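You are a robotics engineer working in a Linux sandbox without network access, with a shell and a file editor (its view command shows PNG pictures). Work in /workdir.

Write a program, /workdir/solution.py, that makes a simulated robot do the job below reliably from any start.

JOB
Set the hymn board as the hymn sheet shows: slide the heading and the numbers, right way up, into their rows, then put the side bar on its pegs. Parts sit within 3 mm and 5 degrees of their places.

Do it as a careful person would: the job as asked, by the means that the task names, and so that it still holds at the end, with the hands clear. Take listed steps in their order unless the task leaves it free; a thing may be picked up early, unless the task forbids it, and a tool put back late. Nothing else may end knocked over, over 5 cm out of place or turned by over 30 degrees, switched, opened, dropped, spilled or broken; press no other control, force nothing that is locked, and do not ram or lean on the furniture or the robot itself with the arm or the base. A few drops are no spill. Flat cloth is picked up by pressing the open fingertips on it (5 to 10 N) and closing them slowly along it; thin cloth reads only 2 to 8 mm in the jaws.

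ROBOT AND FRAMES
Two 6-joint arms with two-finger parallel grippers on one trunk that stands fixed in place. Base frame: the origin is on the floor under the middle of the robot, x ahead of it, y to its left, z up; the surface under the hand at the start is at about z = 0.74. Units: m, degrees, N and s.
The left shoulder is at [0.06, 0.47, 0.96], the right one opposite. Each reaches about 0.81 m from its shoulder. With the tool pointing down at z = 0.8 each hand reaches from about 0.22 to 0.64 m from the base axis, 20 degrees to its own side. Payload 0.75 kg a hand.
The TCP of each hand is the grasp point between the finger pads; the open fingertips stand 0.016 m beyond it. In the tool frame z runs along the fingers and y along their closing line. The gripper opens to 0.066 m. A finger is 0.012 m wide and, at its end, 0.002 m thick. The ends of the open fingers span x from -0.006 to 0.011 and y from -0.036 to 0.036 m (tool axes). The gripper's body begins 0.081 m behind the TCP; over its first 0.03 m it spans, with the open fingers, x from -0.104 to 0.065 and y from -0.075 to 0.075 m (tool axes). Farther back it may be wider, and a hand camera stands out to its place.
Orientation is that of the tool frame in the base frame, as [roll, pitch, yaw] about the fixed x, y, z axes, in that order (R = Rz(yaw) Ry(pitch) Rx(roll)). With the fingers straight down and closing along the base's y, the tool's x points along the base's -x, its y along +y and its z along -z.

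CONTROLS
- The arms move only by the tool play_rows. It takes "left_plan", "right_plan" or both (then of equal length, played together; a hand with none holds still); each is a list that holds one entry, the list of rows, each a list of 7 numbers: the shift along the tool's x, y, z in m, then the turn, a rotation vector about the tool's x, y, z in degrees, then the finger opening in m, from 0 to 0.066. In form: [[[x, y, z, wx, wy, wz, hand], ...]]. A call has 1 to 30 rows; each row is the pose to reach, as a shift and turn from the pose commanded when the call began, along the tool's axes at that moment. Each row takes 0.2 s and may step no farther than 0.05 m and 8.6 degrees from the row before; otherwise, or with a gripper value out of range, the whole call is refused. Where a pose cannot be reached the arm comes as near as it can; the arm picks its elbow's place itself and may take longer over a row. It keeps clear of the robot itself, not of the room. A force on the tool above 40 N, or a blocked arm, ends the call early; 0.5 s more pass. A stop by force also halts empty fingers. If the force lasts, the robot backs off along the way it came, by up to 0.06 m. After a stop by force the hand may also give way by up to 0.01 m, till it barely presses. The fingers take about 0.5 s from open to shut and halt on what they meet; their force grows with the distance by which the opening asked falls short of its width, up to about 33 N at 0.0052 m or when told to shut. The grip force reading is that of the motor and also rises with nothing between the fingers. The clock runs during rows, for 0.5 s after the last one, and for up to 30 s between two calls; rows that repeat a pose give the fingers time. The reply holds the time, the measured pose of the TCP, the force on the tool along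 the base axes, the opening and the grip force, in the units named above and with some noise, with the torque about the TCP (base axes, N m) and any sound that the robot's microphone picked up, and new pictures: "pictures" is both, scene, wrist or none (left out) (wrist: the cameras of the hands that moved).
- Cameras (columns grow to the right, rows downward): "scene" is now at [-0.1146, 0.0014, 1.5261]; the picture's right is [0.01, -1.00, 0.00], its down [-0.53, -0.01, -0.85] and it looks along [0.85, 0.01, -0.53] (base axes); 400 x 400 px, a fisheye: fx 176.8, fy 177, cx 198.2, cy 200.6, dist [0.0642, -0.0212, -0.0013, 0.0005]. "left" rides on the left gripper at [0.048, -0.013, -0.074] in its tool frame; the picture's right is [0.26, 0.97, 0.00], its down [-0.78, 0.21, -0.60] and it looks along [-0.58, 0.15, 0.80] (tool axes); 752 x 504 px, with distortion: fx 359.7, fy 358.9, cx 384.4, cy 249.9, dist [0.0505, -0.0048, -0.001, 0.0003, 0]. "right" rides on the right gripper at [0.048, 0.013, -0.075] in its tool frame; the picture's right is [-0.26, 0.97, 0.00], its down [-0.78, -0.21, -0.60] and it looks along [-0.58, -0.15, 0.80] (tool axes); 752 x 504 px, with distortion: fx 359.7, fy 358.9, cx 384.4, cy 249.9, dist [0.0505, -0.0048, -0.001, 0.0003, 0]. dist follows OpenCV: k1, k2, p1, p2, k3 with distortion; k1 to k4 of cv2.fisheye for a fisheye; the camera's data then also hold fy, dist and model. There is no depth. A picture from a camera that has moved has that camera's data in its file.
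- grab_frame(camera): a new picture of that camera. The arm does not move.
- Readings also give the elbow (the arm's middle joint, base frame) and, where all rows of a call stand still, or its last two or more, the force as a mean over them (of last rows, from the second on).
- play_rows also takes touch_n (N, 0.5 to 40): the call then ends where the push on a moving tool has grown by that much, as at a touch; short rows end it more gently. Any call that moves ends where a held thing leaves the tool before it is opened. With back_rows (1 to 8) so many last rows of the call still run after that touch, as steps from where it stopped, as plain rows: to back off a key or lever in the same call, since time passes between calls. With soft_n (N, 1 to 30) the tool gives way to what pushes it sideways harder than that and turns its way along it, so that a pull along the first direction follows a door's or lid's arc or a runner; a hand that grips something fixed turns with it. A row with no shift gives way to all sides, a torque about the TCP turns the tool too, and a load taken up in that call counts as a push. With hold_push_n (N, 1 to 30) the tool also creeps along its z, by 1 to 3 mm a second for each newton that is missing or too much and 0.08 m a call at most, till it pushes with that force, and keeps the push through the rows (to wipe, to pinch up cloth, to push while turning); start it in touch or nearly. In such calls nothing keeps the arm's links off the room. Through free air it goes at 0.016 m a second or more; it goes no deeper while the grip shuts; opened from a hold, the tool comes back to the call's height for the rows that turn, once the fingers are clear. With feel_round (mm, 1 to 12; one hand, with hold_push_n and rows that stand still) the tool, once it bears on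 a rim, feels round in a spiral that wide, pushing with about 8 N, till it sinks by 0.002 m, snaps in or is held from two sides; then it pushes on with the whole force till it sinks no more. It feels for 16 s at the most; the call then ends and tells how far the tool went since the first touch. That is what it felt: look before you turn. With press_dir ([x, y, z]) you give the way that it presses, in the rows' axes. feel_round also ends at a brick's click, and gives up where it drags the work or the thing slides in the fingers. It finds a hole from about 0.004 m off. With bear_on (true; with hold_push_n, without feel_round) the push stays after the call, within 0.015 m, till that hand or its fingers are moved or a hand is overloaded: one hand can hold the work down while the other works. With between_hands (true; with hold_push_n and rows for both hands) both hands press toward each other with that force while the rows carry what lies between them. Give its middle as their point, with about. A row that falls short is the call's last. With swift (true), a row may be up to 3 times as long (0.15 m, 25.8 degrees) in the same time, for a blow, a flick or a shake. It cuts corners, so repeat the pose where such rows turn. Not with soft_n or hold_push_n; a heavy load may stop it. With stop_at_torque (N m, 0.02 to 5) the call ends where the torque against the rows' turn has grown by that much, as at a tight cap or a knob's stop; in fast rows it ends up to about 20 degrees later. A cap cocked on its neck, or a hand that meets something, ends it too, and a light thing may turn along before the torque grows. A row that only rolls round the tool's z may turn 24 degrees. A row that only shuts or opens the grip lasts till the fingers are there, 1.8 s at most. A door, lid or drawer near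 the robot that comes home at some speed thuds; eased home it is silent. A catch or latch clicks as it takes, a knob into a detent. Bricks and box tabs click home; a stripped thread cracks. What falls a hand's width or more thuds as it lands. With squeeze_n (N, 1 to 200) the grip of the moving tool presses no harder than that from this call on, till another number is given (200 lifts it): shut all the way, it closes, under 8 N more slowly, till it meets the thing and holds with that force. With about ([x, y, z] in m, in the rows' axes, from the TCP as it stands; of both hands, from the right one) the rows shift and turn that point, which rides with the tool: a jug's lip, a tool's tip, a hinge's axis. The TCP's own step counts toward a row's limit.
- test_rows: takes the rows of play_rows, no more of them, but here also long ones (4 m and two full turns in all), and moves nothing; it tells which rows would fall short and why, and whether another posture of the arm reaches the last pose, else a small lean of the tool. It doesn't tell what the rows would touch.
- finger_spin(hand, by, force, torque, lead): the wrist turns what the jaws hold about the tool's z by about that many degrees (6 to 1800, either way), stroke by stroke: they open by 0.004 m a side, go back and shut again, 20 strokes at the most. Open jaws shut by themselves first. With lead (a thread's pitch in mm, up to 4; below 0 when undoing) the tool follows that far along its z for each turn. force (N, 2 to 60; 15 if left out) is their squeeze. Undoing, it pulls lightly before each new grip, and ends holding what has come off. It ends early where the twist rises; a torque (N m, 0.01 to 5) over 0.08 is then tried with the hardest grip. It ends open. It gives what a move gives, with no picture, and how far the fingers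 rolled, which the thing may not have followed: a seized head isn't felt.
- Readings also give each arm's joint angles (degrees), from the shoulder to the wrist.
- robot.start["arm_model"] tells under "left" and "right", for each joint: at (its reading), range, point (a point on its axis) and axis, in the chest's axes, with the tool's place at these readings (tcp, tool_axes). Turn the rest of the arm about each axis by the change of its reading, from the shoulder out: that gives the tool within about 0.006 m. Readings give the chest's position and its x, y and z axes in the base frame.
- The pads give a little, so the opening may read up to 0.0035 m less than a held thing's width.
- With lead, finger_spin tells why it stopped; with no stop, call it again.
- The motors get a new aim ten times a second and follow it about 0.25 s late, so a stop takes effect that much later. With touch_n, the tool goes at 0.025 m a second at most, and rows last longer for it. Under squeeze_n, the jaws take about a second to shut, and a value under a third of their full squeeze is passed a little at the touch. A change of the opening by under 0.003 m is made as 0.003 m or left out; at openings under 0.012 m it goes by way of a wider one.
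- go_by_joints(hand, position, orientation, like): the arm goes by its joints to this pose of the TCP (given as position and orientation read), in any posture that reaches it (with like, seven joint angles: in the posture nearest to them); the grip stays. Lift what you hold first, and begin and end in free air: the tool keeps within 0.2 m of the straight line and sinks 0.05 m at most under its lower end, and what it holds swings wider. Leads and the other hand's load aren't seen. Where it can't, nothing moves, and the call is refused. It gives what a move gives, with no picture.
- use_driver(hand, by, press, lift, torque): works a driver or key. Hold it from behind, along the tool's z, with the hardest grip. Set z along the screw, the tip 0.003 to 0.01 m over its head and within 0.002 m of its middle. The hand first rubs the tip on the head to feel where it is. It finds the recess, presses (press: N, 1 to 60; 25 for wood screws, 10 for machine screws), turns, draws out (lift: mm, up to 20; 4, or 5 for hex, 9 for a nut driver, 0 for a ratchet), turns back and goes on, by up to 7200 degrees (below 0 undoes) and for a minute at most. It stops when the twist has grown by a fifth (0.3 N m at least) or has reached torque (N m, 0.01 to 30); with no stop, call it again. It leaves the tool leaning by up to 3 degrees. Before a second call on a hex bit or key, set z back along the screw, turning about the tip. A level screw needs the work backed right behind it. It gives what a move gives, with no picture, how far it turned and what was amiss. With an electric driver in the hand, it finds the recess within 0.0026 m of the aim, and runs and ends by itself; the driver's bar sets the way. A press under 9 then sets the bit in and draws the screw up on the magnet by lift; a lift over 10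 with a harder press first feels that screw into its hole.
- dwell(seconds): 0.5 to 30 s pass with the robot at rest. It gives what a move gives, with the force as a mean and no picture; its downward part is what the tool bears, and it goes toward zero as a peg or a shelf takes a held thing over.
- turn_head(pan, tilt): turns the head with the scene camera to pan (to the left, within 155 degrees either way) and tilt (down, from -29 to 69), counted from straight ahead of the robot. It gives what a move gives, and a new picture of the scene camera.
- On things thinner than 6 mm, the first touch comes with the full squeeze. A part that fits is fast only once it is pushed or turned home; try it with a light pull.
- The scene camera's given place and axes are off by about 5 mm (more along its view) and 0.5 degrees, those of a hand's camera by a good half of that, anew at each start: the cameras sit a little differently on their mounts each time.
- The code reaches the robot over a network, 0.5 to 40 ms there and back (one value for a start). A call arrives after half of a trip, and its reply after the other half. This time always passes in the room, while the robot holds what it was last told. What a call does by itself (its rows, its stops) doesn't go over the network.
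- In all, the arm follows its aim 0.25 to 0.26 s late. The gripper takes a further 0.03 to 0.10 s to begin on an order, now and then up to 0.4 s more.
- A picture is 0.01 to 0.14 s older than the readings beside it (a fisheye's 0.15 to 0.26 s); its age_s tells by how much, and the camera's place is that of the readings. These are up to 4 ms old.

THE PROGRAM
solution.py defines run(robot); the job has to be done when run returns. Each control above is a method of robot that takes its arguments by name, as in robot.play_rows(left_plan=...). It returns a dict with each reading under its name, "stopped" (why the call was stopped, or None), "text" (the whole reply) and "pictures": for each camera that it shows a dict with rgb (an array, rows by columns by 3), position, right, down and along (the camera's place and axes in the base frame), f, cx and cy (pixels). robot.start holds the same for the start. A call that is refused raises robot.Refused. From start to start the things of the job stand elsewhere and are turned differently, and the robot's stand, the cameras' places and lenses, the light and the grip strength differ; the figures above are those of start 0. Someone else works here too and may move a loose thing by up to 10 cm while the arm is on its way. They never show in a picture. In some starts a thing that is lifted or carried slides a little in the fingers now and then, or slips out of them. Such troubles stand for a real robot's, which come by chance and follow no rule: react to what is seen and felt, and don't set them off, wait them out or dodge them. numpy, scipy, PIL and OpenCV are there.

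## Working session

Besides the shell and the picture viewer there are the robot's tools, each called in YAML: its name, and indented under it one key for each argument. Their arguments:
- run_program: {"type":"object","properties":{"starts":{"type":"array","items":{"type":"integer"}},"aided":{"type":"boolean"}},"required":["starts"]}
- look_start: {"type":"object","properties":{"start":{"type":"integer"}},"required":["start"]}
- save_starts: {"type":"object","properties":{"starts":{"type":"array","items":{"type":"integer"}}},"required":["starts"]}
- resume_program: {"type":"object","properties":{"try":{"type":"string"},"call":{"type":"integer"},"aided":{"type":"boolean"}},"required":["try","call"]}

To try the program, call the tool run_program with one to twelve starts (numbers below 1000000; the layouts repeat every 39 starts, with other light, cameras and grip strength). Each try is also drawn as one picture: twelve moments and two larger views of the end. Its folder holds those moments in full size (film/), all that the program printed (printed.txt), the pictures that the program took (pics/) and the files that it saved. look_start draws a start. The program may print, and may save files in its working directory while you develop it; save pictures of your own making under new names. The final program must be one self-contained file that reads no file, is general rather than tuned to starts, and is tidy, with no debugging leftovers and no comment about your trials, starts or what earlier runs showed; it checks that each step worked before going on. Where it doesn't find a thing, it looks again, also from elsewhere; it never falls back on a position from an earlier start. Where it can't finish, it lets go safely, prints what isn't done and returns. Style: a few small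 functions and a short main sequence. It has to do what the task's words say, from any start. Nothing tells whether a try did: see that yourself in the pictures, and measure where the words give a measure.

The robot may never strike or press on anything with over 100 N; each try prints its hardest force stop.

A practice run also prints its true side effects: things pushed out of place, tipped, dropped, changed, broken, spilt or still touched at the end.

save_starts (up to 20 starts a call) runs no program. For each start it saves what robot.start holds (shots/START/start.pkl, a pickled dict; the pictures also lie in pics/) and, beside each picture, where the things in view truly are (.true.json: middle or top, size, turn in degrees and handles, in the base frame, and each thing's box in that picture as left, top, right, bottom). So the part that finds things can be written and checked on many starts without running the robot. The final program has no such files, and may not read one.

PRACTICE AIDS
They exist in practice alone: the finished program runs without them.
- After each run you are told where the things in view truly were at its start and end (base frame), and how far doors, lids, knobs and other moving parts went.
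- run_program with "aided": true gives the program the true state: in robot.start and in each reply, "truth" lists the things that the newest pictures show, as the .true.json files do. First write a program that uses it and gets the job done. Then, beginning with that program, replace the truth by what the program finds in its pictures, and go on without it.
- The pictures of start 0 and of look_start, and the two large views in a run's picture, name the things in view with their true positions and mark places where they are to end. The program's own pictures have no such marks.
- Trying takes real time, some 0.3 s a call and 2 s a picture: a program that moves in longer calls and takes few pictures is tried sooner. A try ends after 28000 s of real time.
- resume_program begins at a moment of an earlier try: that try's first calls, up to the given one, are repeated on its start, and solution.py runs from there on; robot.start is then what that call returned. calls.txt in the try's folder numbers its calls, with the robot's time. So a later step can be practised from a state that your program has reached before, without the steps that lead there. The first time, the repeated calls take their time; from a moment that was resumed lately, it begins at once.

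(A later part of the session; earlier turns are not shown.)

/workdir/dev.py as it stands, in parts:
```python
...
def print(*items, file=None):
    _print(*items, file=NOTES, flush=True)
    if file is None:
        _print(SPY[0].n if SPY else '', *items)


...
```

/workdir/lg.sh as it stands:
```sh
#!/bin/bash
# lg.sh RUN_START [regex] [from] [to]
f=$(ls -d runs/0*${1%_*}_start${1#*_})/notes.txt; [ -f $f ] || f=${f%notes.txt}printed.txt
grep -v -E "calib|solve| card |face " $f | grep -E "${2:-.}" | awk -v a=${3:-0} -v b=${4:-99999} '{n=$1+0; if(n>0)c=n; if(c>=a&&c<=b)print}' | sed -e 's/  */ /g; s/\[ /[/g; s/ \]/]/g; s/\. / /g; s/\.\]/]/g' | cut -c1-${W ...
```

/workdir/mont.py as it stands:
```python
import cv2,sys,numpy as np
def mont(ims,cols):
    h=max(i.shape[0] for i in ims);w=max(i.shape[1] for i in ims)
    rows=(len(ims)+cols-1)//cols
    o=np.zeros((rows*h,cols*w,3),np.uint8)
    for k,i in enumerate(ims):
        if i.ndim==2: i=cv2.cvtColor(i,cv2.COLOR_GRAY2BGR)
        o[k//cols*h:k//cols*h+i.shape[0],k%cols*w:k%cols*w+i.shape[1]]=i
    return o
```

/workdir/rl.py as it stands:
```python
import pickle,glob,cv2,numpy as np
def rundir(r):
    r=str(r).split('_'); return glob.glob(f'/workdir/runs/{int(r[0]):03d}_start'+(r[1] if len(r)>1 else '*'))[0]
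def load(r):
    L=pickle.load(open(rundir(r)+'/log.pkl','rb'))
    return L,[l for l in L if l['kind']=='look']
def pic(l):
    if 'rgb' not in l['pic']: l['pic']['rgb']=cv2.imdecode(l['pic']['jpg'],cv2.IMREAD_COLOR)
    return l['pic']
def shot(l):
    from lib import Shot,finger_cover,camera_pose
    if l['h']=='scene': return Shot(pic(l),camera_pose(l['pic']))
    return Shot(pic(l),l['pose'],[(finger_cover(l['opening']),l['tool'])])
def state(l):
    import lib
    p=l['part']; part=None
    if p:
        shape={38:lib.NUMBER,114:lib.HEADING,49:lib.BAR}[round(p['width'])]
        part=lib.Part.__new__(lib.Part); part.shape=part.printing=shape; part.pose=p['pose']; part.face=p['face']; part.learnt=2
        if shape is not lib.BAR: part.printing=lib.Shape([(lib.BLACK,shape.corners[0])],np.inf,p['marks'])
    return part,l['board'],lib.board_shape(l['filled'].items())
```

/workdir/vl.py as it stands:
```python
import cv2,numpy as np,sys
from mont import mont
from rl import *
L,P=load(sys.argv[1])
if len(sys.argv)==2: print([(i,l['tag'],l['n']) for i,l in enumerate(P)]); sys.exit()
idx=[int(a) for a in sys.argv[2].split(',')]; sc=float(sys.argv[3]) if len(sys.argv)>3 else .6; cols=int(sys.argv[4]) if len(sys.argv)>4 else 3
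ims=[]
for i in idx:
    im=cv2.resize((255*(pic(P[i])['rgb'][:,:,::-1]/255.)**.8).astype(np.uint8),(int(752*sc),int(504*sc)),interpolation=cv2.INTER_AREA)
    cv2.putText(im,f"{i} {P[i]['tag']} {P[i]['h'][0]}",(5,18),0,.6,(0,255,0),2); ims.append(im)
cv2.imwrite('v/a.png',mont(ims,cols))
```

```bash
cd /workdir && ./lg.sh 33_2 "SET|shift|carry|trying|find|miss|push " 450 900 | cut -c1-170; python3 vl.py 33_2 | tr -d "'" | cut -c1-5000 | sed 's/.*(120,/(120,/'
```

```text
450/97 miss [1.75 1.29 2.57]
454/98 carry 38.00 0.00 right [90 -20 -0] [-0 -6.67] [81 -82.2 10.5 0 0 0]
482/102 miss [0.17 0.05 1.41]
486/103 push 0.00 right [90 -20 -0] 23 47.00
495/105 SET -82.20 56.51
495/105 carry 38.00 4.10 left [90 -31 -0] [-0 -8.43] [-20 -112.7 16.5 0 0 0]
512/109 miss [0.42 0.37 3.75]
516/110 carry 38.00 0.00 right [90 -20 -0] [-0 -6.67] [81 -143.2 10.5 0 0 0]
542/114 miss [0.64 0.31 0.06]
546/115 push 0.00 right [90 -20 -0] 23 43
555/117 push 0.00 right [90 -20 -0] 23 43
564/119 SET -143.20 48.37
564/119 carry 38.00 2.97 left [90 -20 -0] [-0 -6.67] [-20 -112.7 16.5 0 0 0]
578/123 miss [0.09 2.03 3.01]
582/124 carry 38.00 0.00 right [90 -20 -0] [-0 -6.67] [81 -143.2 10.5 0 0 0]
609/128 miss [0.29 0.28 0.59]
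613/129 push 0.00 right [90 -20 -0] 23 43
622/131 SET -143.20 48.26
622/131 carry 38.00 2.92 left [90 -20 -0] [-0 -6.67] [-20 -112.7 16.5 0 0 0]
638/135 miss [0.37 0.4 2.32]
642/136 carry 38.00 0.00 right [90 -20 -0] [-0 -6.67] [81 -143.2 10.5 0 0 0]
670/140 miss [0.34 0.23 1.07]
674/141 push 0.00 right [90 -20 -0] 23 47.00
683/143 SET -143.20 56.14
683/143 shift [-115.55 -25.83 -0.21] 2.89 right [-8 -36.9 25.8 180 -20 90] [374.7 -68.7 766 180 -20 4.6]
695/145 find [402.7 -72.2 740 0 0 -88.8] 0.23 167 [462.8 -58.9 740.5 -0.3 -0.2 -87.3]
697/146 find [402.7 -72.2 740 0 0 -88.8] 0.24 199 [379.9 -111.3 738.2 4.4 -0.7 -88.7]
703/148 find [513.4 -49.8 740 0 0 -93] 0.72 594 [498.7 -57.2 739.9 -0.1 0 -87.3]
703/148 shift [-82.71 -15.65 0.14] 2.40 right [-8 -35.2 26.3 180 -10 90] [376.4 -68.4 766.1 180 -10 4.6]
715/150 find [400.4 -68.5 740 0 0 -87.2] 0.68 476 [436.9 -70.1 739.8 -0.1 0.1 -87.5]
715/150 shift [-20.84 -2.71 0.22] 0.94 right [-8 85.1 22.8 180 -20 90] [496.3 -58.5 762.6 180 -20 4.6]
727/152 find [416.7 -73.9 740 0 0 -87.5] 0.71 584 [429.6 -71.8 739.9 -0.1 0.1 -88]
727/152 shift [-13.54 -1 0.15] 0.85 right [-8 85.1 22.8 180 -20 90] [496.2 -58.3 762.7 180 -20 4.6]
739/154 find [417.8 -76.7 740 0 0 -88] 0.72 606 [427.4 -72 740 -0.1 0 -88]
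739/154 carry 114.00 1.07 right [-0 -4 -0] [42.08 0] [104 100.8 11 0 0 0]
759/158 miss [2.76 0.38 0.31]
763/159 push 0.00 right [90 -20 -0] 62 94.00
772/161 push 0.00 right [90 -20 -0] 23 47.00
781/163 SET 100.80 56.25
787/165 find [566.4 334 740 0 0 75] 0.92 330 [561.4 333.6 739.6 -0.2 1 75.5]
787/165 shift [92.81 8 -0.42] 3.04 right [-8 -18.9 25.8 180 -20 90] [505.2 -57.5 766.3 180 -20 4.6]
800/167 find [536.4 -78.3 740 0 0 -88] 0.73 782 [494 -58.6 740.2 -0.1 -0.1 -85.4]
800/167 shift [26.71 -5.76 -0.15] 2.28 right [-8 -78.2 26.3 180 -10 90] [446 -63.5 766.4 180 -10 4.6]
811/169 find [526.9 -64.5 740 0 0 -85.4] 0.70 617 [519.8 -58.6 740.1 -0.1 -0.1 -84.6]
811/169 carry 49.00 10.18 left [-90 28 -0] [0 12.69] [-15 -112.7 16.5 0 0 0]
827/173 miss [11.45 3.1 0.56]
834/175 miss [1.18 1.81 2.55]
842/177 find [405.6 -53.3 752 0 0 -84.9] 0.94 322 [405.9 -53.4 757.9 -0.3 0.4 -84.6]
844/178 find [521 -59.2 740 0 0 -85] 0.67 483 [519.9 -58.6 739.9 -0.1 -0.1 -84.6]
846/179 carry 49.00 0.75 right [90 -4 -0] [-0 -18.92] [84.5 -21.2 8 0 0 0]
869/183 miss [4.08 0.89 6.67]
875/185 find [508 -143.3 752 0 0 -84.7] 0.89 299 [507.3 -141.7 754.2 0.2 8.5 -84.6]
877/186 find [519.7 -53.7 740 0 0 -84.7] 0.57 355 [520 -58.9 740 -0.1 0 -84.5]
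879/187 SET bar [81.9 -20.7 11.2 0.3 4.4 0]
(120, observe, 567), (121, observe, 573), (122, observe, 575), (123, observe, 578), (124, observe, 582), (125, observe, 585), (126, observe, 600), (127, observe, 602), (128, observe, 609), (129, observe, 613), (130, observe, 615), (131, observe, 622), (132, observe, 625), (133, observe, 633), (134, observe, 635), (135, observe, 638), (136, observe, 642), (137, observe, 645), (138, observe, 663), (139, observe, 665), (140, observe, 670), (141, observe, 674), (142, observe, 676), (143, observe, 683), (144, observe, 685), (145, view, 695), (146, view, 697), (147, scene, 701), (148, view, 703), (149, observe, 705), (150, view, 715), (151, observe, 717), (152, view, 727), (153, observe, 729), (154, view, 739), (155, observe, 741), (156, observe, 748), (157, observe, 750), (158, observe, 759), (159, observe, 763), (160, observe, 765), (161, observe, 772), (162, observe, 774), (163, observe, 781), (164, scene, 785), (165, view, 787), (166, observe, 790), (167, view, 800), (168, observe, 802), (169, view, 811), (170, observe, 814), (171, observe, 821), (172, observe, 823), (173, observe, 827), (174, observe, 830), (175, observe, 834), (176, observe, 838), (177, view, 842), (178, view, 844), (179, observe, 846), (180, observe, 848), (181, observe, 854), (182, observe, 856), (183, observe, 869), (184, observe, 873), (185, view, 875), (186, view, 877), (187, observe, 879)]
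```

```bash
cd /workdir && python3 vl.py 33_2 143,145,148,150,154,167,169,177,178 0.7 3
```

```text
(no output)
```

View /workdir/v/a.png

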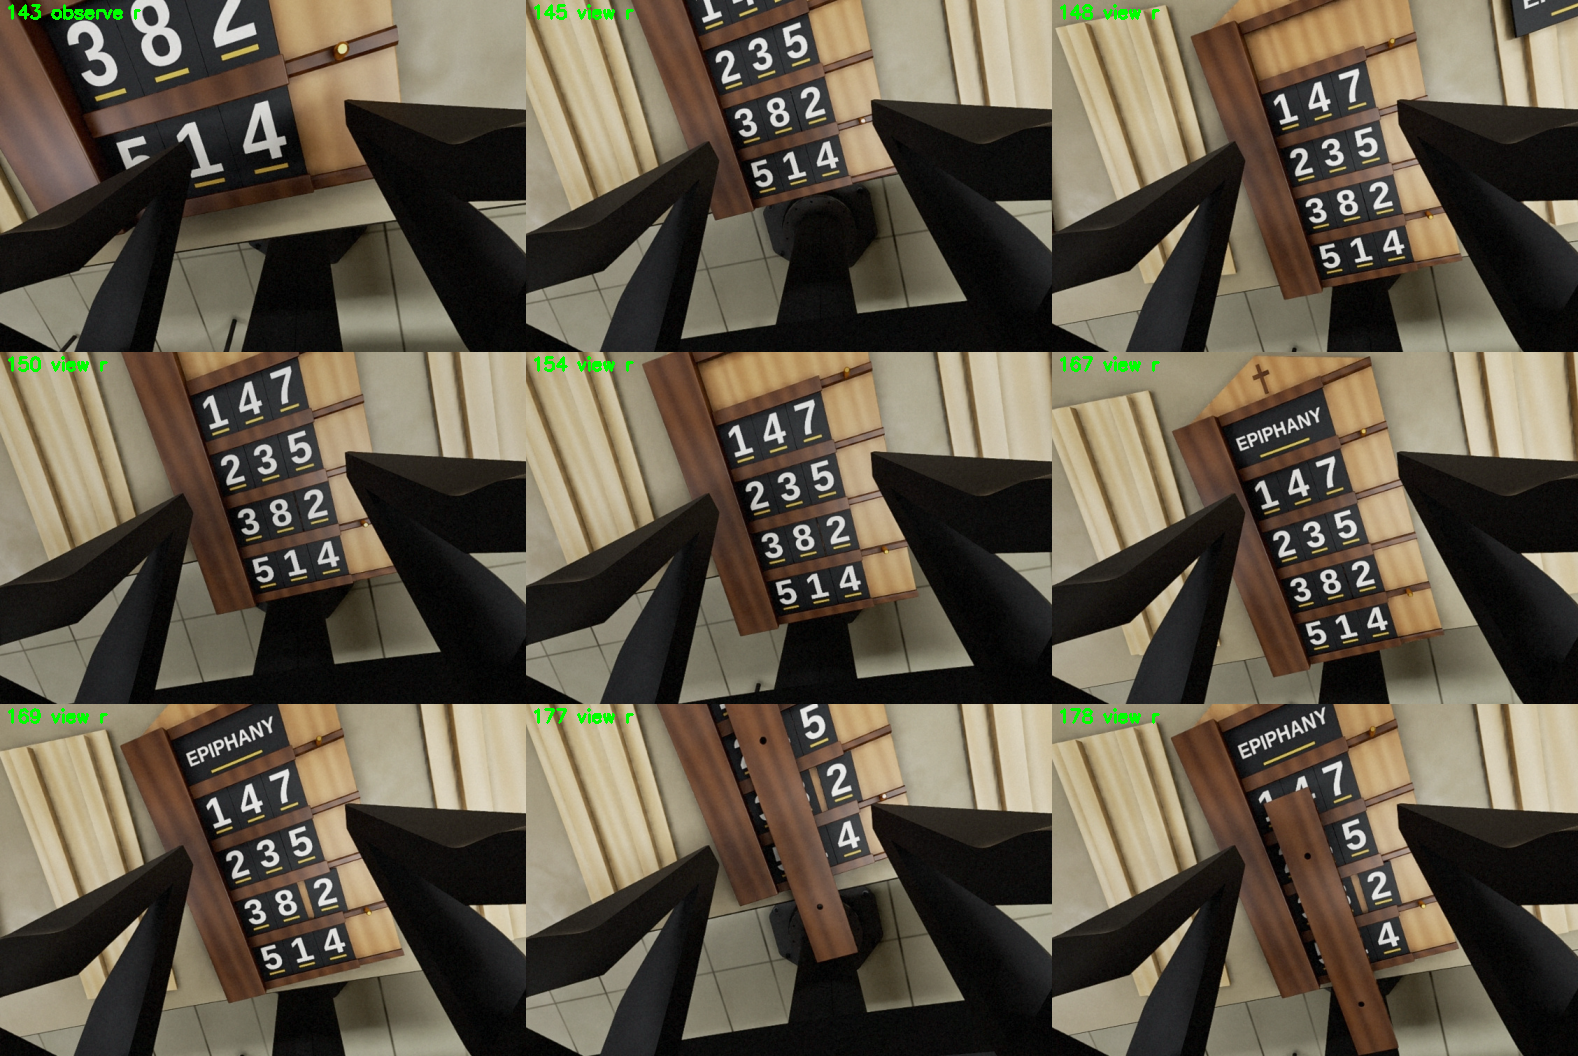

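```bash
cd /workdir && W=200 ./lg.sh 33_48 "." 500 900 | tail -60; cat calls.py; grep -h "SET bar" runs/03[0-3]*/notes.txt
```

```text
550/124 part 0.88 0.93 243 [37 -142.7 12 -0.1 0.1 -0.1] [4.83 0.5 -0.03 -0.1 0.14 -0.08] [0.09 0.12 0.48 0.82 0.64 -0.1]
550/124 SET -143.20 56.02
550/124 draw 1.80 right [90 -31 -0] [620.6 -194.8 753.4 -0.9 0.2 -75.7]
552/125 part 0.97 0.91 717 [226.9 77.8 17.8 2.4 -0.1 19] [0.53 -0.27 1.02 2.84 -0.16 -0.08] [-0.4 -0.01 0.3 -0.03 -0.13 0.04]
553/125 drawn [0.8 -17.4 1.2 -1.3 0.1 -0.6] [9.5 4.5 -2.5]
557/126 twins 0.97 [573.8 -203.5 754.5 1.7 -0.2 -75.9]
557/126 shift [-137.48 10.58 2.44] 4.96 left [-8 -36.9 25.8 180 -20 90] [438.4 52.8 763.4 180 -20 -1.3]
560/127 board 0.60 288 [562.8 38.6 739 -0.5 -0.5 -94.9] [-1.39 1.08 1.43 0.1 -0.54 -0.12]
564/127 lag [-17.92 -8.76 -9.26] [11.7 -7.1 1.1]
565/127 lag [-11.04 -8.03 -7.94] [10.2 -1.7 7.5]
566/127 lag [-3.27 -4.1 -8.02] [7.3 2.3 9.8]
570/128 find [475.5 47 740 0 0 -94.9] 0.73 570 [488.4 47.1 739.6 -0.4 -0.4 -89.1]
570/128 shift [-64.3 0.75 0.36] 2.80 left [-8 24.1 25.8 180 -20 90] [444.4 55.3 765.5 180 -20 -1.3]
572/129 board 0.58 264 [488.6 47.3 739.6 -0.6 -0.4 -89.1] [-0.2 0.19 -0.07 -0.19 0.04 -0.04]
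576/129 lag [-18.15 -10.11 -7.44] [11.8 -8.2 -1.7]
577/129 lag [-8.77 -7.38 -7.49] [11.1 -1.7 6.7]
578/129 lag [1.32 0.59 -6.45] [1.7 9.1 5.8]
582/130 find [418 47.7 740 0 0 -89.1] 0.74 571 [428.8 46.4 739.8 -0.5 -0.4 -89.1]
582/130 carry 114.00 10.72 right [-0 12 -0] [29.06 0] [20 9.3 16.5 0 0 0]
585/131 part 0.93 0.96 765 [253.5 141.2 14.2 1 0.4 13.2] [1.3 -0.15 0.27 -1.26 0.35 -0.07] [0.34 -0.04 -0.24 -0.27 -0.12 -0.03]
600/131 at False [-0.1 1.4 3.3 0 0 0.1]
601/131 shut 0.00 [-0 2 3.4 0.3 0.1 -0.2]
trying again: the fingers missed the part
601/131 trouble
607/132 find [428.8 46.4 740 0 0 -89.1] 0.72 598 [428.8 46.4 740.1 -0.5 -0.5 -89.1]
610/133 twins 0.96 [588.7 -196.9 754.3 0.9 0.3 -64.4]
610/133 draw 1.51 right [-90 20 -0] [588.7 -196.9 754.3 0.9 0.3 -64.4]
trying again: the right arm did not get where it was sent
615/133 trouble
trying again: the right arm did not get where it was sent
619/133 trouble
trying again: the right arm did not get where it was sent
623/133 trouble
trying again: the right arm did not get where it was sent
627/133 trouble
trying again: the right arm did not get where it was sent
631/133 trouble
trying again: the right arm did not get where it was sent
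635/133 trouble
trying again: the right arm did not get where it was sent
639/133 trouble
trying again: the right arm did not get where it was sent
643/133 trouble
trying again: the right arm did not get where it was sent
647/133 trouble
trying again: the right arm did not get where it was sent
651/133 trouble
trying again: the right arm did not get where it was sent
655/133 trouble
trying again: the right arm did not get where it was sent
659/133 trouble
trying again: the right arm did not get where it was sent
663/133 trouble
trying again: the right arm did not get where it was sent
667/133 trouble
trying again: the right arm did not get where it was sent
671/133 trouble
trying again: the right arm did not get where it was sent
675/133 trouble
The hands are not parked: the right arm did not get where it was sent
from rl import *
import sys
L,P=load(sys.argv[1]); a,b=int(sys.argv[2]),int(sys.argv[3])
for l in L:
    if l['kind']=='call' and a<=l['n']<=b and l['name']!='grab_frame':
        r=l['r']; h='right' if 'right_plan' in l['args'] or l['args'].get('hand')=='right' else 'left'
        print(l['n'],l['name'][:4],h[0],len(l['args'].get(h+'_plan',[[]])[0]),[round(x*1000) for x in r[h+'_position']],r[h+'_orientation'],[round(x) for x in r[h+'_joint angles']],r[h+'_contact_force'],round(r[h+'_grip_width']*1000,1),(r['stopped'] or '')[:90])
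515/119 SET bar [ 84.7 -21.5 10.6 0.3 0.5 0. ]
814/175 SET bar [ 82. -20.1 12.3 0.3 0.1 -0.2]
1200/230 SET bar [ 82.9 -22. 8.7 1.2 0. 0.1]
879/187 SET bar [ 81.9 -20.7 11.2 0.3 4.4 0. ]
816/176 SET bar [ 82.5 -21.5 8.8 -0.1 -0.7 -0.2]
996/204 SET bar [ 84.3 -21.2 9.3 0.2 0.6 0.1]
618/141 SET bar [ 81.6 -20.7 10.6 -0.3 -0.1 0. ]
814/182 SET bar [ 82. -21. 10.4 -0.4 -0.8 0. ]
```

```bash
cd /workdir && python3 calls.py 33_48 582 622; python3 vl.py 33_48 125,126,131,133 0.8 2
```

```text
583 play l 16 [330, 493, 982] [-177.7, -3.3, 60.4] [-2, -14, 0, 121, -4, 74, -120] [1.9, -0.7, -3.0] 65.7 
584 play r 17 [594, -218, 800] [-178.7, 9.1, -72.7] [22, 60, 0, 42, 9, 76, -87] [1.2, -0.2, 2.4] 65.5 
586 play r 4 [594, -218, 800] [-178.7, 9.1, -72.7] [22, 60, 0, 42, 9, 76, -87] [-1.0, 0.4, 2.9] 65.5 
587 play r 7 [596, -220, 769] [-180.0, 9.6, -72.8] [22, 64, 0, 39, 10, 76, -88] [-13.1, -5.5, 1.6] 65.5 
588 play r 3 [596, -220, 768] [-179.9, 9.6, -72.8] [22, 64, 0, 39, 10, 76, -88] [3.1, 1.8, 2.0] 65.5 
589 play r 3 [595, -218, 768] [-180.0, 9.6, -72.6] [22, 64, 0, 39, 10, 76, -88] [5.8, 2.3, -0.1] 65.5 
590 play r 3 [595, -218, 768] [-179.9, 9.6, -72.6] [22, 64, 0, 39, 10, 76, -88] [8.9, 4.5, 8.1] 65.7 
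591 play r 3 [595, -218, 768] [-179.8, 9.7, -72.7] [22, 64, 0, 40, 10, 75, -88] [14.5, 6.3, 2.8] 65.5 
592 play r 3 [595, -218, 768] [-179.8, 9.7, -72.7] [22, 64, 0, 40, 10, 75, -88] [14.3, 5.7, 3.3] 65.5 
593 play r 3 [594, -219, 768] [-180.0, 9.6, -72.7] [22, 64, 0, 40, 10, 75, -88] [-1.9, -0.9, 0.6] 65.5 
594 play r 3 [595, -218, 768] [-179.8, 9.6, -72.7] [22, 64, 0, 40, 10, 75, -88] [2.5, 0.4, 2.1] 65.7 
595 play r 3 [595, -219, 768] [-180.0, 9.6, -73.0] [22, 64, 0, 40, 10, 76, -88] [-11.1, -4.2, 5.8] 65.7 
596 play r 3 [595, -219, 768] [179.9, 9.6, -72.9] [22, 64, 0, 39, 10, 76, -88] [2.3, 1.6, 5.2] 65.9 
597 play r 3 [595, -218, 768] [179.9, 9.6, -72.9] [22, 64, 0, 39, 10, 76, -88] [-0.8, -1.5, 4.6] 65.7 
598 play r 3 [595, -218, 768] [179.9, 9.6, -72.9] [22, 64, 0, 39, 10, 76, -88] [-0.7, -0.1, 4.7] 65.7 
599 play r 3 [595, -219, 768] [179.9, 9.6, -72.9] [22, 64, 0, 39, 10, 76, -88] [-1.5, -1.0, 4.3] 65.7 
600 play r 2 [596, -218, 771] [179.9, 9.5, -72.8] [22, 64, 0, 38, 10, 76, -88] [-8.0, -2.8, 0.1] 65.5 
601 play r 4 [597, -218, 771] [-179.8, 9.6, -73.0] [22, 64, 0, 39, 10, 76, -87] [9.5, 5.0, 1.2] 0.0 
602 play r 4 [597, -218, 771] [-179.8, 9.6, -73.0] [22, 64, 0, 39, 10, 76, -87] [10.7, 4.9, 1.4] 6.1 
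603 play r 5 [598, -218, 804] [-179.7, 9.4, -73.0] [22, 62, 0, 37, 10, 80, -87] [1.1, 0.3, -3.8] 6.1 
604 play r 4 [599, -218, 806] [-179.4, 9.3, -73.2] [22, 62, 0, 37, 9, 80, -86] [2.9, 2.5, -3.9] 65.9 
605 play r 17 [351, -474, 978] [177.8, -1.7, -57.0] [1, -10, 0, 117, -3, 74, -121] [5.9, 0.4, 0.3] 65.9 
606 play l 16 [425, 68, 951] [-178.3, -28.0, 0.1] [56, 29, 0, 74, -27, 65, -114] [-0.7, 2.8, 0.7] 65.7 
608 play l 16 [328, 494, 980] [-177.5, -2.8, 60.5] [-2, -14, 0, 121, -4, 74, -121] [5.7, -0.2, -0.7] 65.7 
609 play r 16 [577, -209, 939] [176.5, -25.1, 3.9] [32, 33, 0, 68, -17, 59, -145] [-1.7, -1.2, 1.5] 65.9 
611 play r 30 [622, -175, 894] [-177.3, 12.6, -141.3] [28, 70, 0, 3, 0, 94, -11] [17.5, 8.7, 8.8] 65.9 
612 play r 10 [627, -170, 894] [-177.4, 14.6, -148.6] [28, 70, 0, 3, -2, 91, -3] [26.1, 12.9, 11.4] 65.9 
613 go_b r 0 [628, -169, 893] [-177.4, 14.8, -148.6] [28, 70, 0, 4, -2, 91, -3] [-5.7, -3.1, -2.5] 65.9 
614 play r 5 [628, -169, 893] [-177.4, 14.8, -148.6] [28, 70, 0, 4, -2, 91, -3] [-6.1, -3.4, -3.5] 65.9 
615 go_b r 0 [628, -169, 884] [-177.4, 14.0, -148.6] [28, 69, 0, 8, -2, 89, -3] [-0.9, -1.0, -4.1] 65.9 
616 play r 22 [626, -172, 902] [-177.4, 14.5, -147.2] [28, 70, 0, 4, -2, 92, -4] [10.8, 5.7, 4.9] 65.9 
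617 go_b r 0 [626, -172, 895] [-177.5, 13.9, -147.1] [28, 67, 0, 10, -1, 89, -4] [0.9, 0.3, -2.9] 65.9 
618 play r 22 [622, -178, 911] [-177.3, 13.2, -145.0] [28, 68, 0, 4, -1, 94, -7] [5.7, 3.2, 2.4] 65.9 
619 go_b r 0 [623, -178, 905] [-177.3, 12.9, -145.0] [28, 66, 0, 9, -1, 91, -7] [-1.4, -0.8, -4.8] 65.9 
620 play r 21 [619, -185, 924] [-177.0, 12.5, -142.5] [27, 67, 0, 4, -1, 96, -10] [2.1, 1.0, 0.9] 65.9 
621 go_b r 0 [620, -185, 924] [-176.8, 12.6, -142.5] [27, 66, 0, 7, -1, 95, -10] [3.5, 0.8, 0.2] 65.9 
622 play r 21 [616, -191, 934] [-176.6, 11.7, -140.6] [27, 66, 0, 4, -1, 98, -12] [0.3, 0.8, -1.8] 65.9 
```

View /workdir/v/a.png

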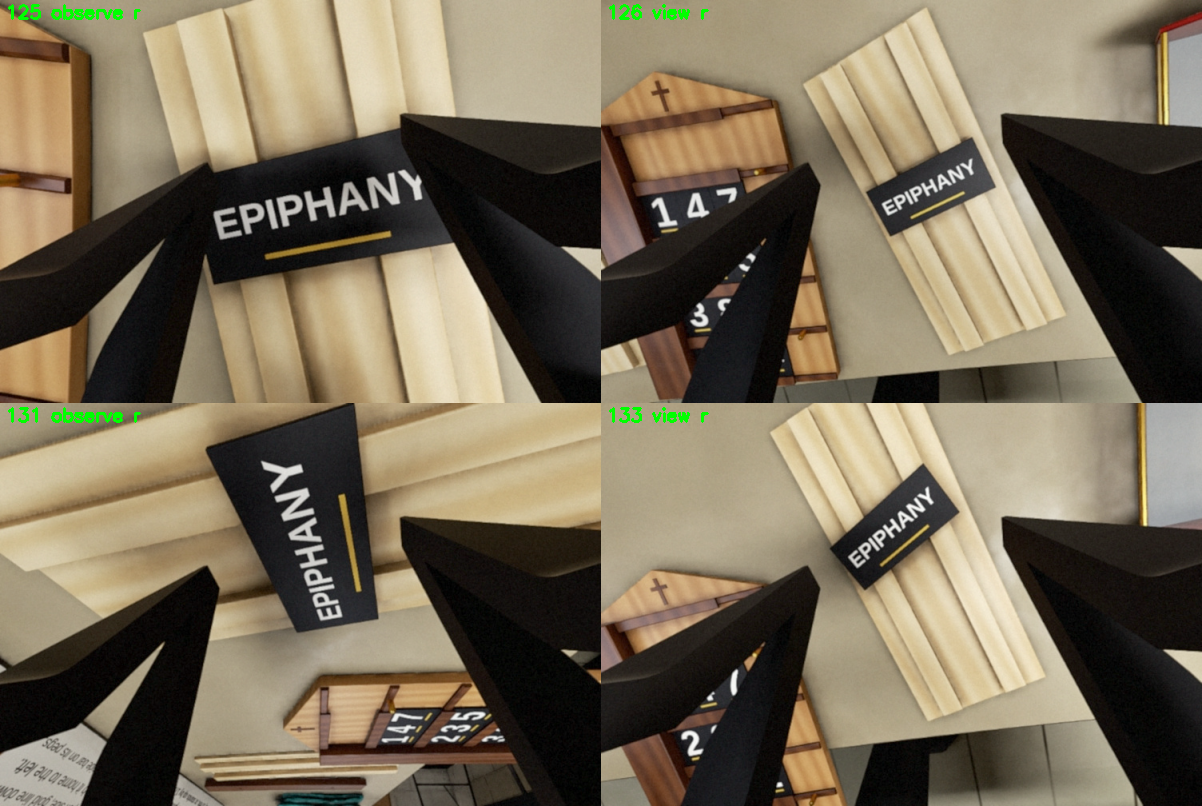

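```bash
cd /workdir && cat > t40.py <<'EOF'
import glob,re,sys,pickle
import numpy as np
from rl import *
for d in sorted(glob.glob('runs/03[0-9]*')):
    try: lines=open(d+'/notes.txt').read().split('\n')
    except: continue
    name=str(int(d.split('/')[1][:3]))+'_'+d.split('start')[1]
    L=None; n_ok=0
    for i,l in enumerate(lines):
        if ' at True' in l: n_ok+=1
        if ' at False' in l or (' at True' in l and i+2<len(lines) and 'missed' in lines[i+2]):
            if L is None: L,P=load(name)
            n=int(l.split('/')[0])
            c={x['n']:x for x in L if x['kind']=='call'}
            h='right' if 'right_plan' in c[n]['args'] else 'left'
            dz=(np.array(c[n]['r'][h+'_position'])-np.array(c[n-1]['r'].get(h+'_position',[0,0,0])))*1000
            car=[x for x in lines[:i] if ' carry ' in x][-1]
            print(name,re.sub(' +',' ',l)[:60],'| relax',dz.round(1),'q2',round(c[n]['r'][h+'_joint angles'][3]),'|',re.sub(' +',' ',lines[i+1])[8:22],'|',re.sub(' +',' ',car)[13:50], 'MISS' if 'missed' in lines[i+2] else '')
    print(name,'ok',n_ok)
EOF
python3 t40.py
```

```text
32_0 442/102 at False [0.1 1.1 1.5 0. 0. 0.2] | relax [0.5 0.2 0.7] q2 59 | shut 51.10 [0. |  114.00 2.23 right [ 0. 4. -0.] [43.5 
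32_0 ok 13
32_17 ok 20
32_2 155/36 at False [-0.5 1. 1.1 0.5 0.1 0.2] | relax [ 0.   0.2 -0.3] q2 80 | hut 37.40 [-0. | 38.00 0.13 right [ 90. -20. -0.] [-0. 
32_2 197/43 at False [ 0.4 0.1 1.2 -0.2 -0.5 -0.1] | relax [-0.6  0.   0.4] q2 90 | hut 51.20 [ 0. | 38.00 3.36 left [ -0. -20. -0.] [-6.6 
32_2 230/47 at False [ 0.2 1.1 1.1 -0.1 0.2 0.6] | relax [0.1 0.  0.5] q2 72 | hut 51.20 [0.3 | 38.00 4.19 left [180. -26. -0.] [ 7.6 
32_2 262/52 at False [ 4.4 -5.4 7.2 -0.7 -0.4 -0.3] | relax [3.7 3.4 5.4] q2 54 | hut 0.00 [ 4.3 | 38.00 0.88 right [90. -4. -0.] [-0. - MISS
32_2 291/56 at False [ 4.4 -4.7 6.6 -0.5 -0.4 -0.1] | relax [2.5 2.6 4.2] q2 53 | hut 0.00 [ 5.5 | 38.00 0.78 right [90. -4. -0.] [-0. - MISS
32_2 320/60 at False [ 3. -4. 4.6 -0.6 -0.4 0.2] | relax [2.1 2.6 3.8] q2 53 | hut 0.00 [ 3.2 | 38.00 0.80 right [90. -4. -0.] [-0. - MISS
32_2 349/64 at False [ 2.4 -2.6 3.1 -0.4 -0.1 -0.1] | relax [1.4 1.5 2.1] q2 54 | hut 0.00 [ 3.6 | 38.00 0.76 right [90. -4. -0.] [-0. - MISS
32_2 378/68 at False [ 0.5 -1.5 0.8 -0.4 0.2 0. ] | relax [-0.1 -0.2  0. ] q2 54 | hut 37.40 [ 0. | 38.00 0.84 right [90. -4. -0.] [-0. - 
32_2 438/80 at False [ 0.1 1. 1.1 -0.1 0.4 0.3] | relax [0.  0.1 0. ] q2 81 | hut 37.40 [0.1 | 38.00 0.00 right [ 90. -20. -0.] [-0. 
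32_2 524/99 at False [ 0.7 1. 0.9 -0.3 0.2 -0. ] | relax [0. 0. 0.] q2 79 | hut 37.40 [ 0. | 38.00 0.00 right [ 90. -20. -0.] [-0. 
32_2 592/113 at False [-0.1 0.9 1.1 -0.2 -0.2 0.8] | relax [0.  0.  0.1] q2 112 | shut 51.50 [-0 |  38.00 3.37 left [ 0. -26. -0.] [-7.6 
32_2 623/118 at False [-0.2 1.3 0.9 0.3 0.3 -0.5] | relax [0.4 0.5 0.1] q2 79 | shut 37.40 [-0 |  38.00 0.00 right [ 90. -20. -0.] [-0 
32_2 684/130 at False [-0.4 0.7 0.9 0.3 0.4 0.3] | relax [ 0.   0.1 -0.1] q2 80 | shut 37.40 [0. |  38.00 0.00 right [ 90. -20. -0.] [-0 
32_2 773/148 at False [ 1.7 2.8 5.7 0.9 -0.7 0.5] | relax [ 0.  -0.1  0.2] q2 90 | shut 0.00 [ 4. |  38.00 3.33 left [ 90. -26. -0.] [-0. MISS
32_2 800/151 at False [ 4.7 4.6 8.3 1.2 -1.3 0.3] | relax [ 0.1 -0.2  0.4] q2 97 | shut 0.00 [ 6. |  38.00 3.33 left [ 90. -26. -0.] [-0. MISS
32_2 827/154 at False [ 2.4 5.4 9.6 0.9 -0.3 -1. ] | relax [-0.1  0.1  0.5] q2 96 | shut 0.00 [ 1. |  38.00 3.33 left [ 90. -26. -0.] [-0. MISS
32_2 854/157 at False [ 5.1 3.9 8. 0.8 -1.9 1.1] | relax [ 0.  -0.1  0.4] q2 96 | shut 0.30 [ 7. |  38.00 3.33 left [ 90. -26. -0.] [-0. MISS
32_2 881/160 at False [ 3.8 5.5 9.6 1. 0. -1.1] | relax [0.  0.  0.4] q2 96 | shut 0.00 [ 3. |  38.00 3.33 left [ 90. -26. -0.] [-0. MISS
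32_2 908/163 at False [ 5.1 4.8 8.3 0.9 -1.2 0.7] | relax [ 0.1 -0.1  0.4] q2 96 | shut 0.00 [ 5. |  38.00 3.34 left [ 90. -26. -0.] [-0. MISS
32_2 935/166 at False [ 5.2 4.4 8.2 1.2 -1. 0.5] | relax [ 0.2 -0.3  0.5] q2 96 | shut 0.00 [ 5. |  38.00 3.33 left [ 90. -26. -0.] [-0. MISS
32_2 962/169 at False [ 4.9 4.2 8.5 1.2 -1. 0.5] | relax [ 0.1 -0.1  0.4] q2 95 | shut 0.00 [ 5. |  38.00 3.33 left [ 90. -26. -0.] [-0. MISS
32_2 989/172 at False [ 3.5 4.4 10. 0.9 0.2 -1.7] | relax [0.2 0.  0.8] q2 96 | shut 0.00 [ 3. |  38.00 3.33 left [ 90. -26. -0.] [-0. MISS
32_2 1016/175 at False [ 2.8 4.7 8.8 0.9 -0.1 -0.8] | relax [ 0.2 -0.1  0.3] q2 95 |  shut 0.00 [ 4 |  38.00 3.33 left [ 90. -26. -0.] [-0. MISS
32_2 1043/178 at False [ 4.4 4.5 7.8 0.7 -1.4 0.3] | relax [ 0.  -0.1  0.3] q2 95 |  shut 0.00 [ 4 | y 38.00 3.33 left [ 90. -26. -0.] [-0 MISS
32_2 1070/181 at False [ 2.7 4.7 9.3 0.8 -0.2 -1.6] | relax [-0.1  0.1  0.5] q2 93 |  shut 0.00 [ 2 | y 38.00 3.33 left [ 90. -26. -0.] [-0 MISS
32_2 1097/184 at False [ 3.7 4.7 9.7 1.4 0.2 -2. ] | relax [ 0.  -0.2  0.4] q2 94 |  shut 0.00 [ 3 | y 38.00 3.33 left [ 90. -26. -0.] [-0 MISS
32_2 1124/187 at False [ 4.8 5.3 8.2 1. -1.5 0.2] | relax [ 0.2 -0.1  0.3] q2 92 |  shut 0.00 [ 5 | y 38.00 3.33 left [ 90. -26. -0.] [-0 MISS
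32_2 1151/190 at False [ 2.7 5.1 9.6 0.4 -0.3 -0.4] | relax [0.2 0.  0.5] q2 92 |  shut 0.00 [ 3 | y 38.00 3.32 left [ 90. -26. -0.] [-0 MISS
32_2 1178/193 at False [ 4.1 4.5 8. 1. -1.4 0.4] | relax [0.1 0.1 0.4] q2 93 |  shut 0.00 [ 3 | y 38.00 3.34 left [ 90. -26. -0.] [-0 MISS
32_2 1205/196 at False [ 3.3 4.8 9.6 0.9 -0.1 -0.7] | relax [-0.1  0.   0.4] q2 92 |  shut 0.00 [ 3 | y 38.00 3.33 left [ 90. -26. -0.] [-0 MISS
32_2 ok 8
32_5 323/79 at False [-0.9 0.2 0.9 -0.1 0.2 -0.1] | relax [-0.5  0.2  0.2] q2 82 | hut 37.50 [-1. | 38.00 0.22 left [-90. -20. 0.] [0. 6. 
32_5 472/112 at False [-0.6 -1.2 0.2 -0.2 0.5 0.7] | relax [ 0.3 -0.4 -0.3] q2 84 | shut 37.20 [-0 |  38.00 0.25 left [-90. -26. 0.] [0. 7 
32_5 532/124 at False [-0.6 0.2 1.1 -0.3 -0.5 0.3] | relax [-0.4  0.3  0.5] q2 45 | shut 37.20 [-1 |  38.00 0.79 left [-90. -20. 0.] [0. 6 
32_5 576/133 at True [ 0.9 -0.6 0.1 0.1 0. -0.3] | relax [-3.1 -0.3 -8.2] q2 35 | shut 0.00 [-0. |  114.00 7.40 right [162. -26. -0.] [- MISS
32_5 ok 23
32_7 ok 0
32_9 ok 0
33_2 146/36 at False [-1.9 0.1 1.1 0.6 0.5 -0. ] | relax [0.  0.2 0. ] q2 80 | hut 37.40 [-2. | 38.00 0.14 right [ 90. -20. -0.] [-0. 
33_2 187/43 at False [ 0. 1.1 1. -0.2 0.2 -0.2] | relax [0.  0.1 0.2] q2 89 | hut 51.50 [ 0. | 38.00 3.37 left [ -0. -20. -0.] [-6.6 
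33_2 218/48 at False [-1.7 0.1 0.8 0.5 0. -0.2] | relax [-0.1  0.   0. ] q2 79 | hut 37.40 [-2. | 38.00 0.00 right [ 90. -20. -0.] [-0. 
33_2 278/60 at False [-1.5 -0.1 0.8 0.1 -0.2 0.7] | relax [-0.1  0.   0. ] q2 81 | hut 37.40 [-1. | 38.00 0.00 right [ 90. -20. -0.] [-0. 
33_2 369/80 at False [-1.4 0.4 1.1 0.3 -0.4 0.2] | relax [-0.1  0.   0.1] q2 80 | hut 37.40 [-1. | 38.00 0.00 right [ 90. -20. -0.] [-0. 
33_2 442/94 at False [ 0.4 0.3 0.6 -0.4 0.2 0.6] | relax [0.  0.1 0. ] q2 111 | hut 51.50 [ 1. | 38.00 3.37 left [ 0. -26. -0.] [-7.64 
33_2 473/99 at False [-0.1 0. 1. 0.2 -0. -0. ] | relax [ 0.1 -0.5  0.2] q2 80 | hut 37.40 [-0. | 38.00 0.00 right [ 90. -20. -0.] [-0. 
33_2 534/111 at False [-1.1 -0. 1.9 0.3 0.6 0.1] | relax [0.5 0.4 1.1] q2 78 | shut 37.40 [-1 |  38.00 0.00 right [ 90. -20. -0.] [-0 
33_2 660/137 at False [-0.6 1.3 1.1 0.2 0.1 -0.6] | relax [-0.1  0.1 -0.1] q2 67 | shut 37.40 [-0 |  38.00 0.00 right [ 90. -20. -0.] [-0 
33_2 ok 14
33_44 246/60 at False [-0.4 -0.3 0.8 0.2 0.1 0.4] | relax [-0.1  0.   0.1] q2 98 | hut 37.40 [-0. | 38.00 0.00 left [-90. -20. 0.] [0. 6. 
33_44 338/79 at False [-0. 0.2 0.9 0.2 -0.2 0.3] | relax [0.  0.  0.3] q2 48 | hut 51.40 [-0. | 38.00 4.13 right [ -0. -20. -0.] [-6. 
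33_44 370/84 at False [-1.4 0.4 1.4 -0.3 0.5 0.5] | relax [-0.1 -0.2 -0.1] q2 81 | hut 37.30 [-1. | 38.00 0.23 left [-90. -20. 0.] [0. 6. 
33_44 516/114 at False [-0.3 -1. 1. -0.2 0.6 0.2] | relax [0. 0. 0.] q2 82 | shut 37.60 [-0 |  38.00 0.25 left [-90. -20. 0.] [0. 6 
33_44 581/126 at False [ 1.9 1.2 1.7 -0. -0.8 -0.1] | relax [ 0.7 -0.7 -0.1] q2 45 | shut 37.40 [ 1 |  38.00 0.75 left [-90. -20. 0.] [0. 6 
33_44 639/138 at False [ 1.5 0.9 2. 0.4 -0.3 -0.1] | relax [ 0.6 -0.8  0.7] q2 44 | shut 37.40 [ 2 |  38.00 0.79 left [-90. -20. 0.] [0. 6 
33_44 672/142 at False [ 0.9 -0.4 3.7 -0.1 -0.3 -0.5] | relax [-0.1 -0.6  2.6] q2 42 | shut 37.40 [ 0 |  38.00 0.72 left [-90. -20. 0.] [0. 6 
33_44 ok 16
33_47 253/59 at False [-1.4 0.3 2.1 0.1 -0. -0.2] | relax [ 0.1 -0.2  0. ] q2 73 | hut 37.40 [-2. | 38.00 0.00 right [ 90. -20. -0.] [-0. 
33_47 315/71 at False [ 2. -0.3 2.1 -0.7 -0.7 0.3] | relax [0.2 0.1 0. ] q2 73 | hut 37.40 [ 1. | 38.00 0.00 right [-90. -20. 0.] [0. 6 
33_47 396/87 at False [ 1.5 -0.2 1.9 -0.5 -0.5 -0.3] | relax [ 0.   0.  -0.2] q2 74 | hut 37.40 [ 1. | 38.00 0.00 right [-90. -20. 0.] [0. 6 
33_47 530/116 at False [ 0.1 0.3 1.9 0. -0.2 -0.1] | relax [ 0.1 -0.2 -0.1] q2 66 | shut 37.40 [-0 |  38.00 0.50 right [90. -4. -0.] [-0.  
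33_47 623/135 at False [ 2.7 -0.8 3.6 -0. -0.5 -0.1] | relax [-0.2  0.4  0.8] q2 65 | shut 37.40 [ 3 |  38.00 0.00 right [-90. -20. 0.] [0.  
33_47 656/139 at False [ 2.5 0.2 3. -0. -0.3 -0.5] | relax [-0.1  0.4  0.1] q2 62 | shut 37.40 [ 2 |  38.00 0.00 right [-90. -20. 0.] [0.  
33_47 735/153 at False [-0.8 1.2 2.3 -0. 0.2 -0.2] | relax [ 0.  -0.1 -0.1] q2 58 | shut 37.40 [-0 |  38.00 0.65 right [90. -4. -0.] [-0.  
33_47 797/165 at False [ 0.4 -1.7 2.6 0. -0.3 -0.2] | relax [ 0.1 -0.3  0.1] q2 73 | shut 37.40 [ 0 |  38.00 0.00 right [-90. -20. 0.] [0.  
33_47 861/177 at False [ 0.1 -1.9 2.5 -0. -0.2 -0.2] | relax [ 0.2 -0.2  0. ] q2 72 | shut 37.40 [ 0 |  38.00 0.00 right [-90. -20. 0.] [0.  
33_47 ok 15
33_48 458/102 at False [-0.8 -0.8 0.6 -0.3 0.2 -0.5] | relax [0.1 0.  0.1] q2 34 | shut 37.60 [-0 |  38.00 2.27 left [ 90. -31. -0.] [-0. 
33_48 600/131 at False [-0.1 1.4 3.3 0. 0. 0.1] | relax [0.9 0.2 2.5] q2 38 | shut 0.00 [-0. |  114.00 10.72 right [-0. 12. -0.] [29 MISS
33_48 ok 11
33_53 138/33 at False [ 1.4 0.2 1.3 0.4 0.2 -0.6] | relax [ 0.1 -0.1  0. ] q2 110 | hut 37.20 [ 1. | 38.00 0.74 left [ 90. -26. -0.] [-0.  
33_53 ok 15
33_69 244/57 at False [-1.4 -1.5 -1.4 -0.1 0.1 -0.2] | relax [-0.3  0.  -0.2] q2 68 | hut 37.40 [-1. | 38.00 0.03 left [ 90. -20. -0.] [-0.  
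33_69 535/119 at False [ 0.4 1.2 1.2 -0.3 0.2 0.4] | relax [-0.1 -0.1  0. ] q2 54 | shut 51.10 [ 0 |  114.00 10.74 right [ 0. 28. -0.] [17 
33_69 ok 16
```

```bash
cd /workdir && W=150 ./lg.sh 33_69 "carry|trying|twins|shut|miss|SET|shift" 0 900 | cut -c1-150 | sed -n 1,200p | grep -n -B8 -A25 "no hand" | head -70
```

```text
55-484/111 twins 0.97 [614.9 -181.2 752.1 1 -1.3 -99.6]
56-484/111 shift [-140.18 -2.04 1.31] 2.74 left [-8 24.1 25.8 180 -20 90] [424.9 118 764.5 180 -20 0.8]
57-505/116 shift [-86.24 -6.29 0.15] 0.77 left [-8 85.1 22.8 180 -20 90] [485.9 118.6 762.7 180 -20 0.8]
58-517/118 carry 114.00 10.74 right [0 28 -0] [17.31 0] [20 9.3 16.5 0 0 0]
59-536/119 shut 51.10 [0.6 1.7 2.7 -0.5 0.1 0.4]
60-trying again: the right arm was stopped: stopped in row 3 (right hand): the held thing left the tool; the commanded pose is now the measured one
61-549/121 twins 0.98 [611.5 -182.6 752.4 -0.2 -0.8 -96.5]
62-549/121 carry 114.00 inf left [-0 -20 -0] [8.33 0] [104 100.8 11 0 0 0]
63:trying again: no hand can bring the part to its place
64-555/123 twins 0.97 [610.5 -183.4 752.7 -2.4 -1.3 -96.6]
65-555/123 carry 114.00 inf left [-0 -20 -0] [8.33 0] [104 100.8 11 0 0 0]
66:trying again: no hand can bring the part to its place
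67-561/125 twins 0.97 [610.4 -183.4 752.2 -0.9 -0.8 -96.5]
68-561/125 carry 114.00 inf left [-0 -20 -0] [8.33 0] [104 100.8 11 0 0 0]
69:trying again: no hand can bring the part to its place
70-567/127 twins 0.98 [610.5 -183.3 752.9 -1.7 -0.7 -96.6]
71-567/127 carry 114.00 inf left [-0 -20 -0] [8.33 0] [104 100.8 11 0 0 0]
72:trying again: no hand can bring the part to its place
73-573/129 twins 0.97 [610.6 -183.2 752.5 -0.6 -0.9 -96.5]
74-573/129 carry 114.00 inf left [-0 -20 -0] [8.33 0] [104 100.8 11 0 0 0]
75:trying again: no hand can bring the part to its place
76-579/131 twins 0.97 [610.7 -183.4 752.2 0.3 -1.1 -96.5]
77-579/131 carry 114.00 10.81 right [0 28 -0] [17.31 0] [20 9.3 16.5 0 0 0]
78-596/132 shut 51.10 [1.5 1 -0.6 0.2 -0.2 0]
79-605/135 miss [0.03 1.29 1.79]
80-609/136 carry 114.00 2.03 left [-0 -20 -0] [8.33 0] [104 100.8 11 0 0 0]
81-617/137 shut 51.10 [-1.3 -0.8 -2.4 -0.2 0.4 -0]
82-630/140 miss [6.02 0.93 2.88]
83-trying again: a part is not where it was
84-650/145 twins 0.93 [519.7 8.5 752.2 1.5 1 -87.7]
85-trying again: a part is not where it was
86-676/152 twins 0.95 [518.6 43.9 751.5 1 0.1 -87.9]
87-696/157 SET 100.80 56.12
88-702/159 shift [140.79 -2.54 0.7] 2.72 left [-8 -18.9 25.8 180 -20 90] [539.9 119.4 765.1 180 -20 0.8]
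89-713/161 shift [91.66 5.17 -0.03] 2.71 left [-8 -18.9 25.8 180 -20 90] [539.9 119.7 765.9 180 -20 0.8]
90-725/163 shift [80.7 8.09 0.12] 2.10 left [-8 -78.2 26.3 180 -10 90] [480.5 119.1 766.2 180 -10 0.8]
91-736/165 carry 49.00 5.31 left [-90 -4 -0] [0 18.92] [-15 -112.7 16.5 0 0 0]
92-743/166 shut 48.50 [-0.6 -0.6 -0.3 -0.4 0.2 -0.2]
93-750/169 miss [0.82 1.75 2.16]
94-761/173 carry 49.00 2.22 left [90 -20 -0] [-0 -21.67] [84.5 -21.2 8 0 0 0]
95-767/174 shut 48.50 [-0.6 -0.3 -1 -0.2 -0 0.2]
96-804/178 miss [1.23 1.15 4.8]
97-814/182 SET bar [82 -21 10.4 -0.4 -0.8 0]
```

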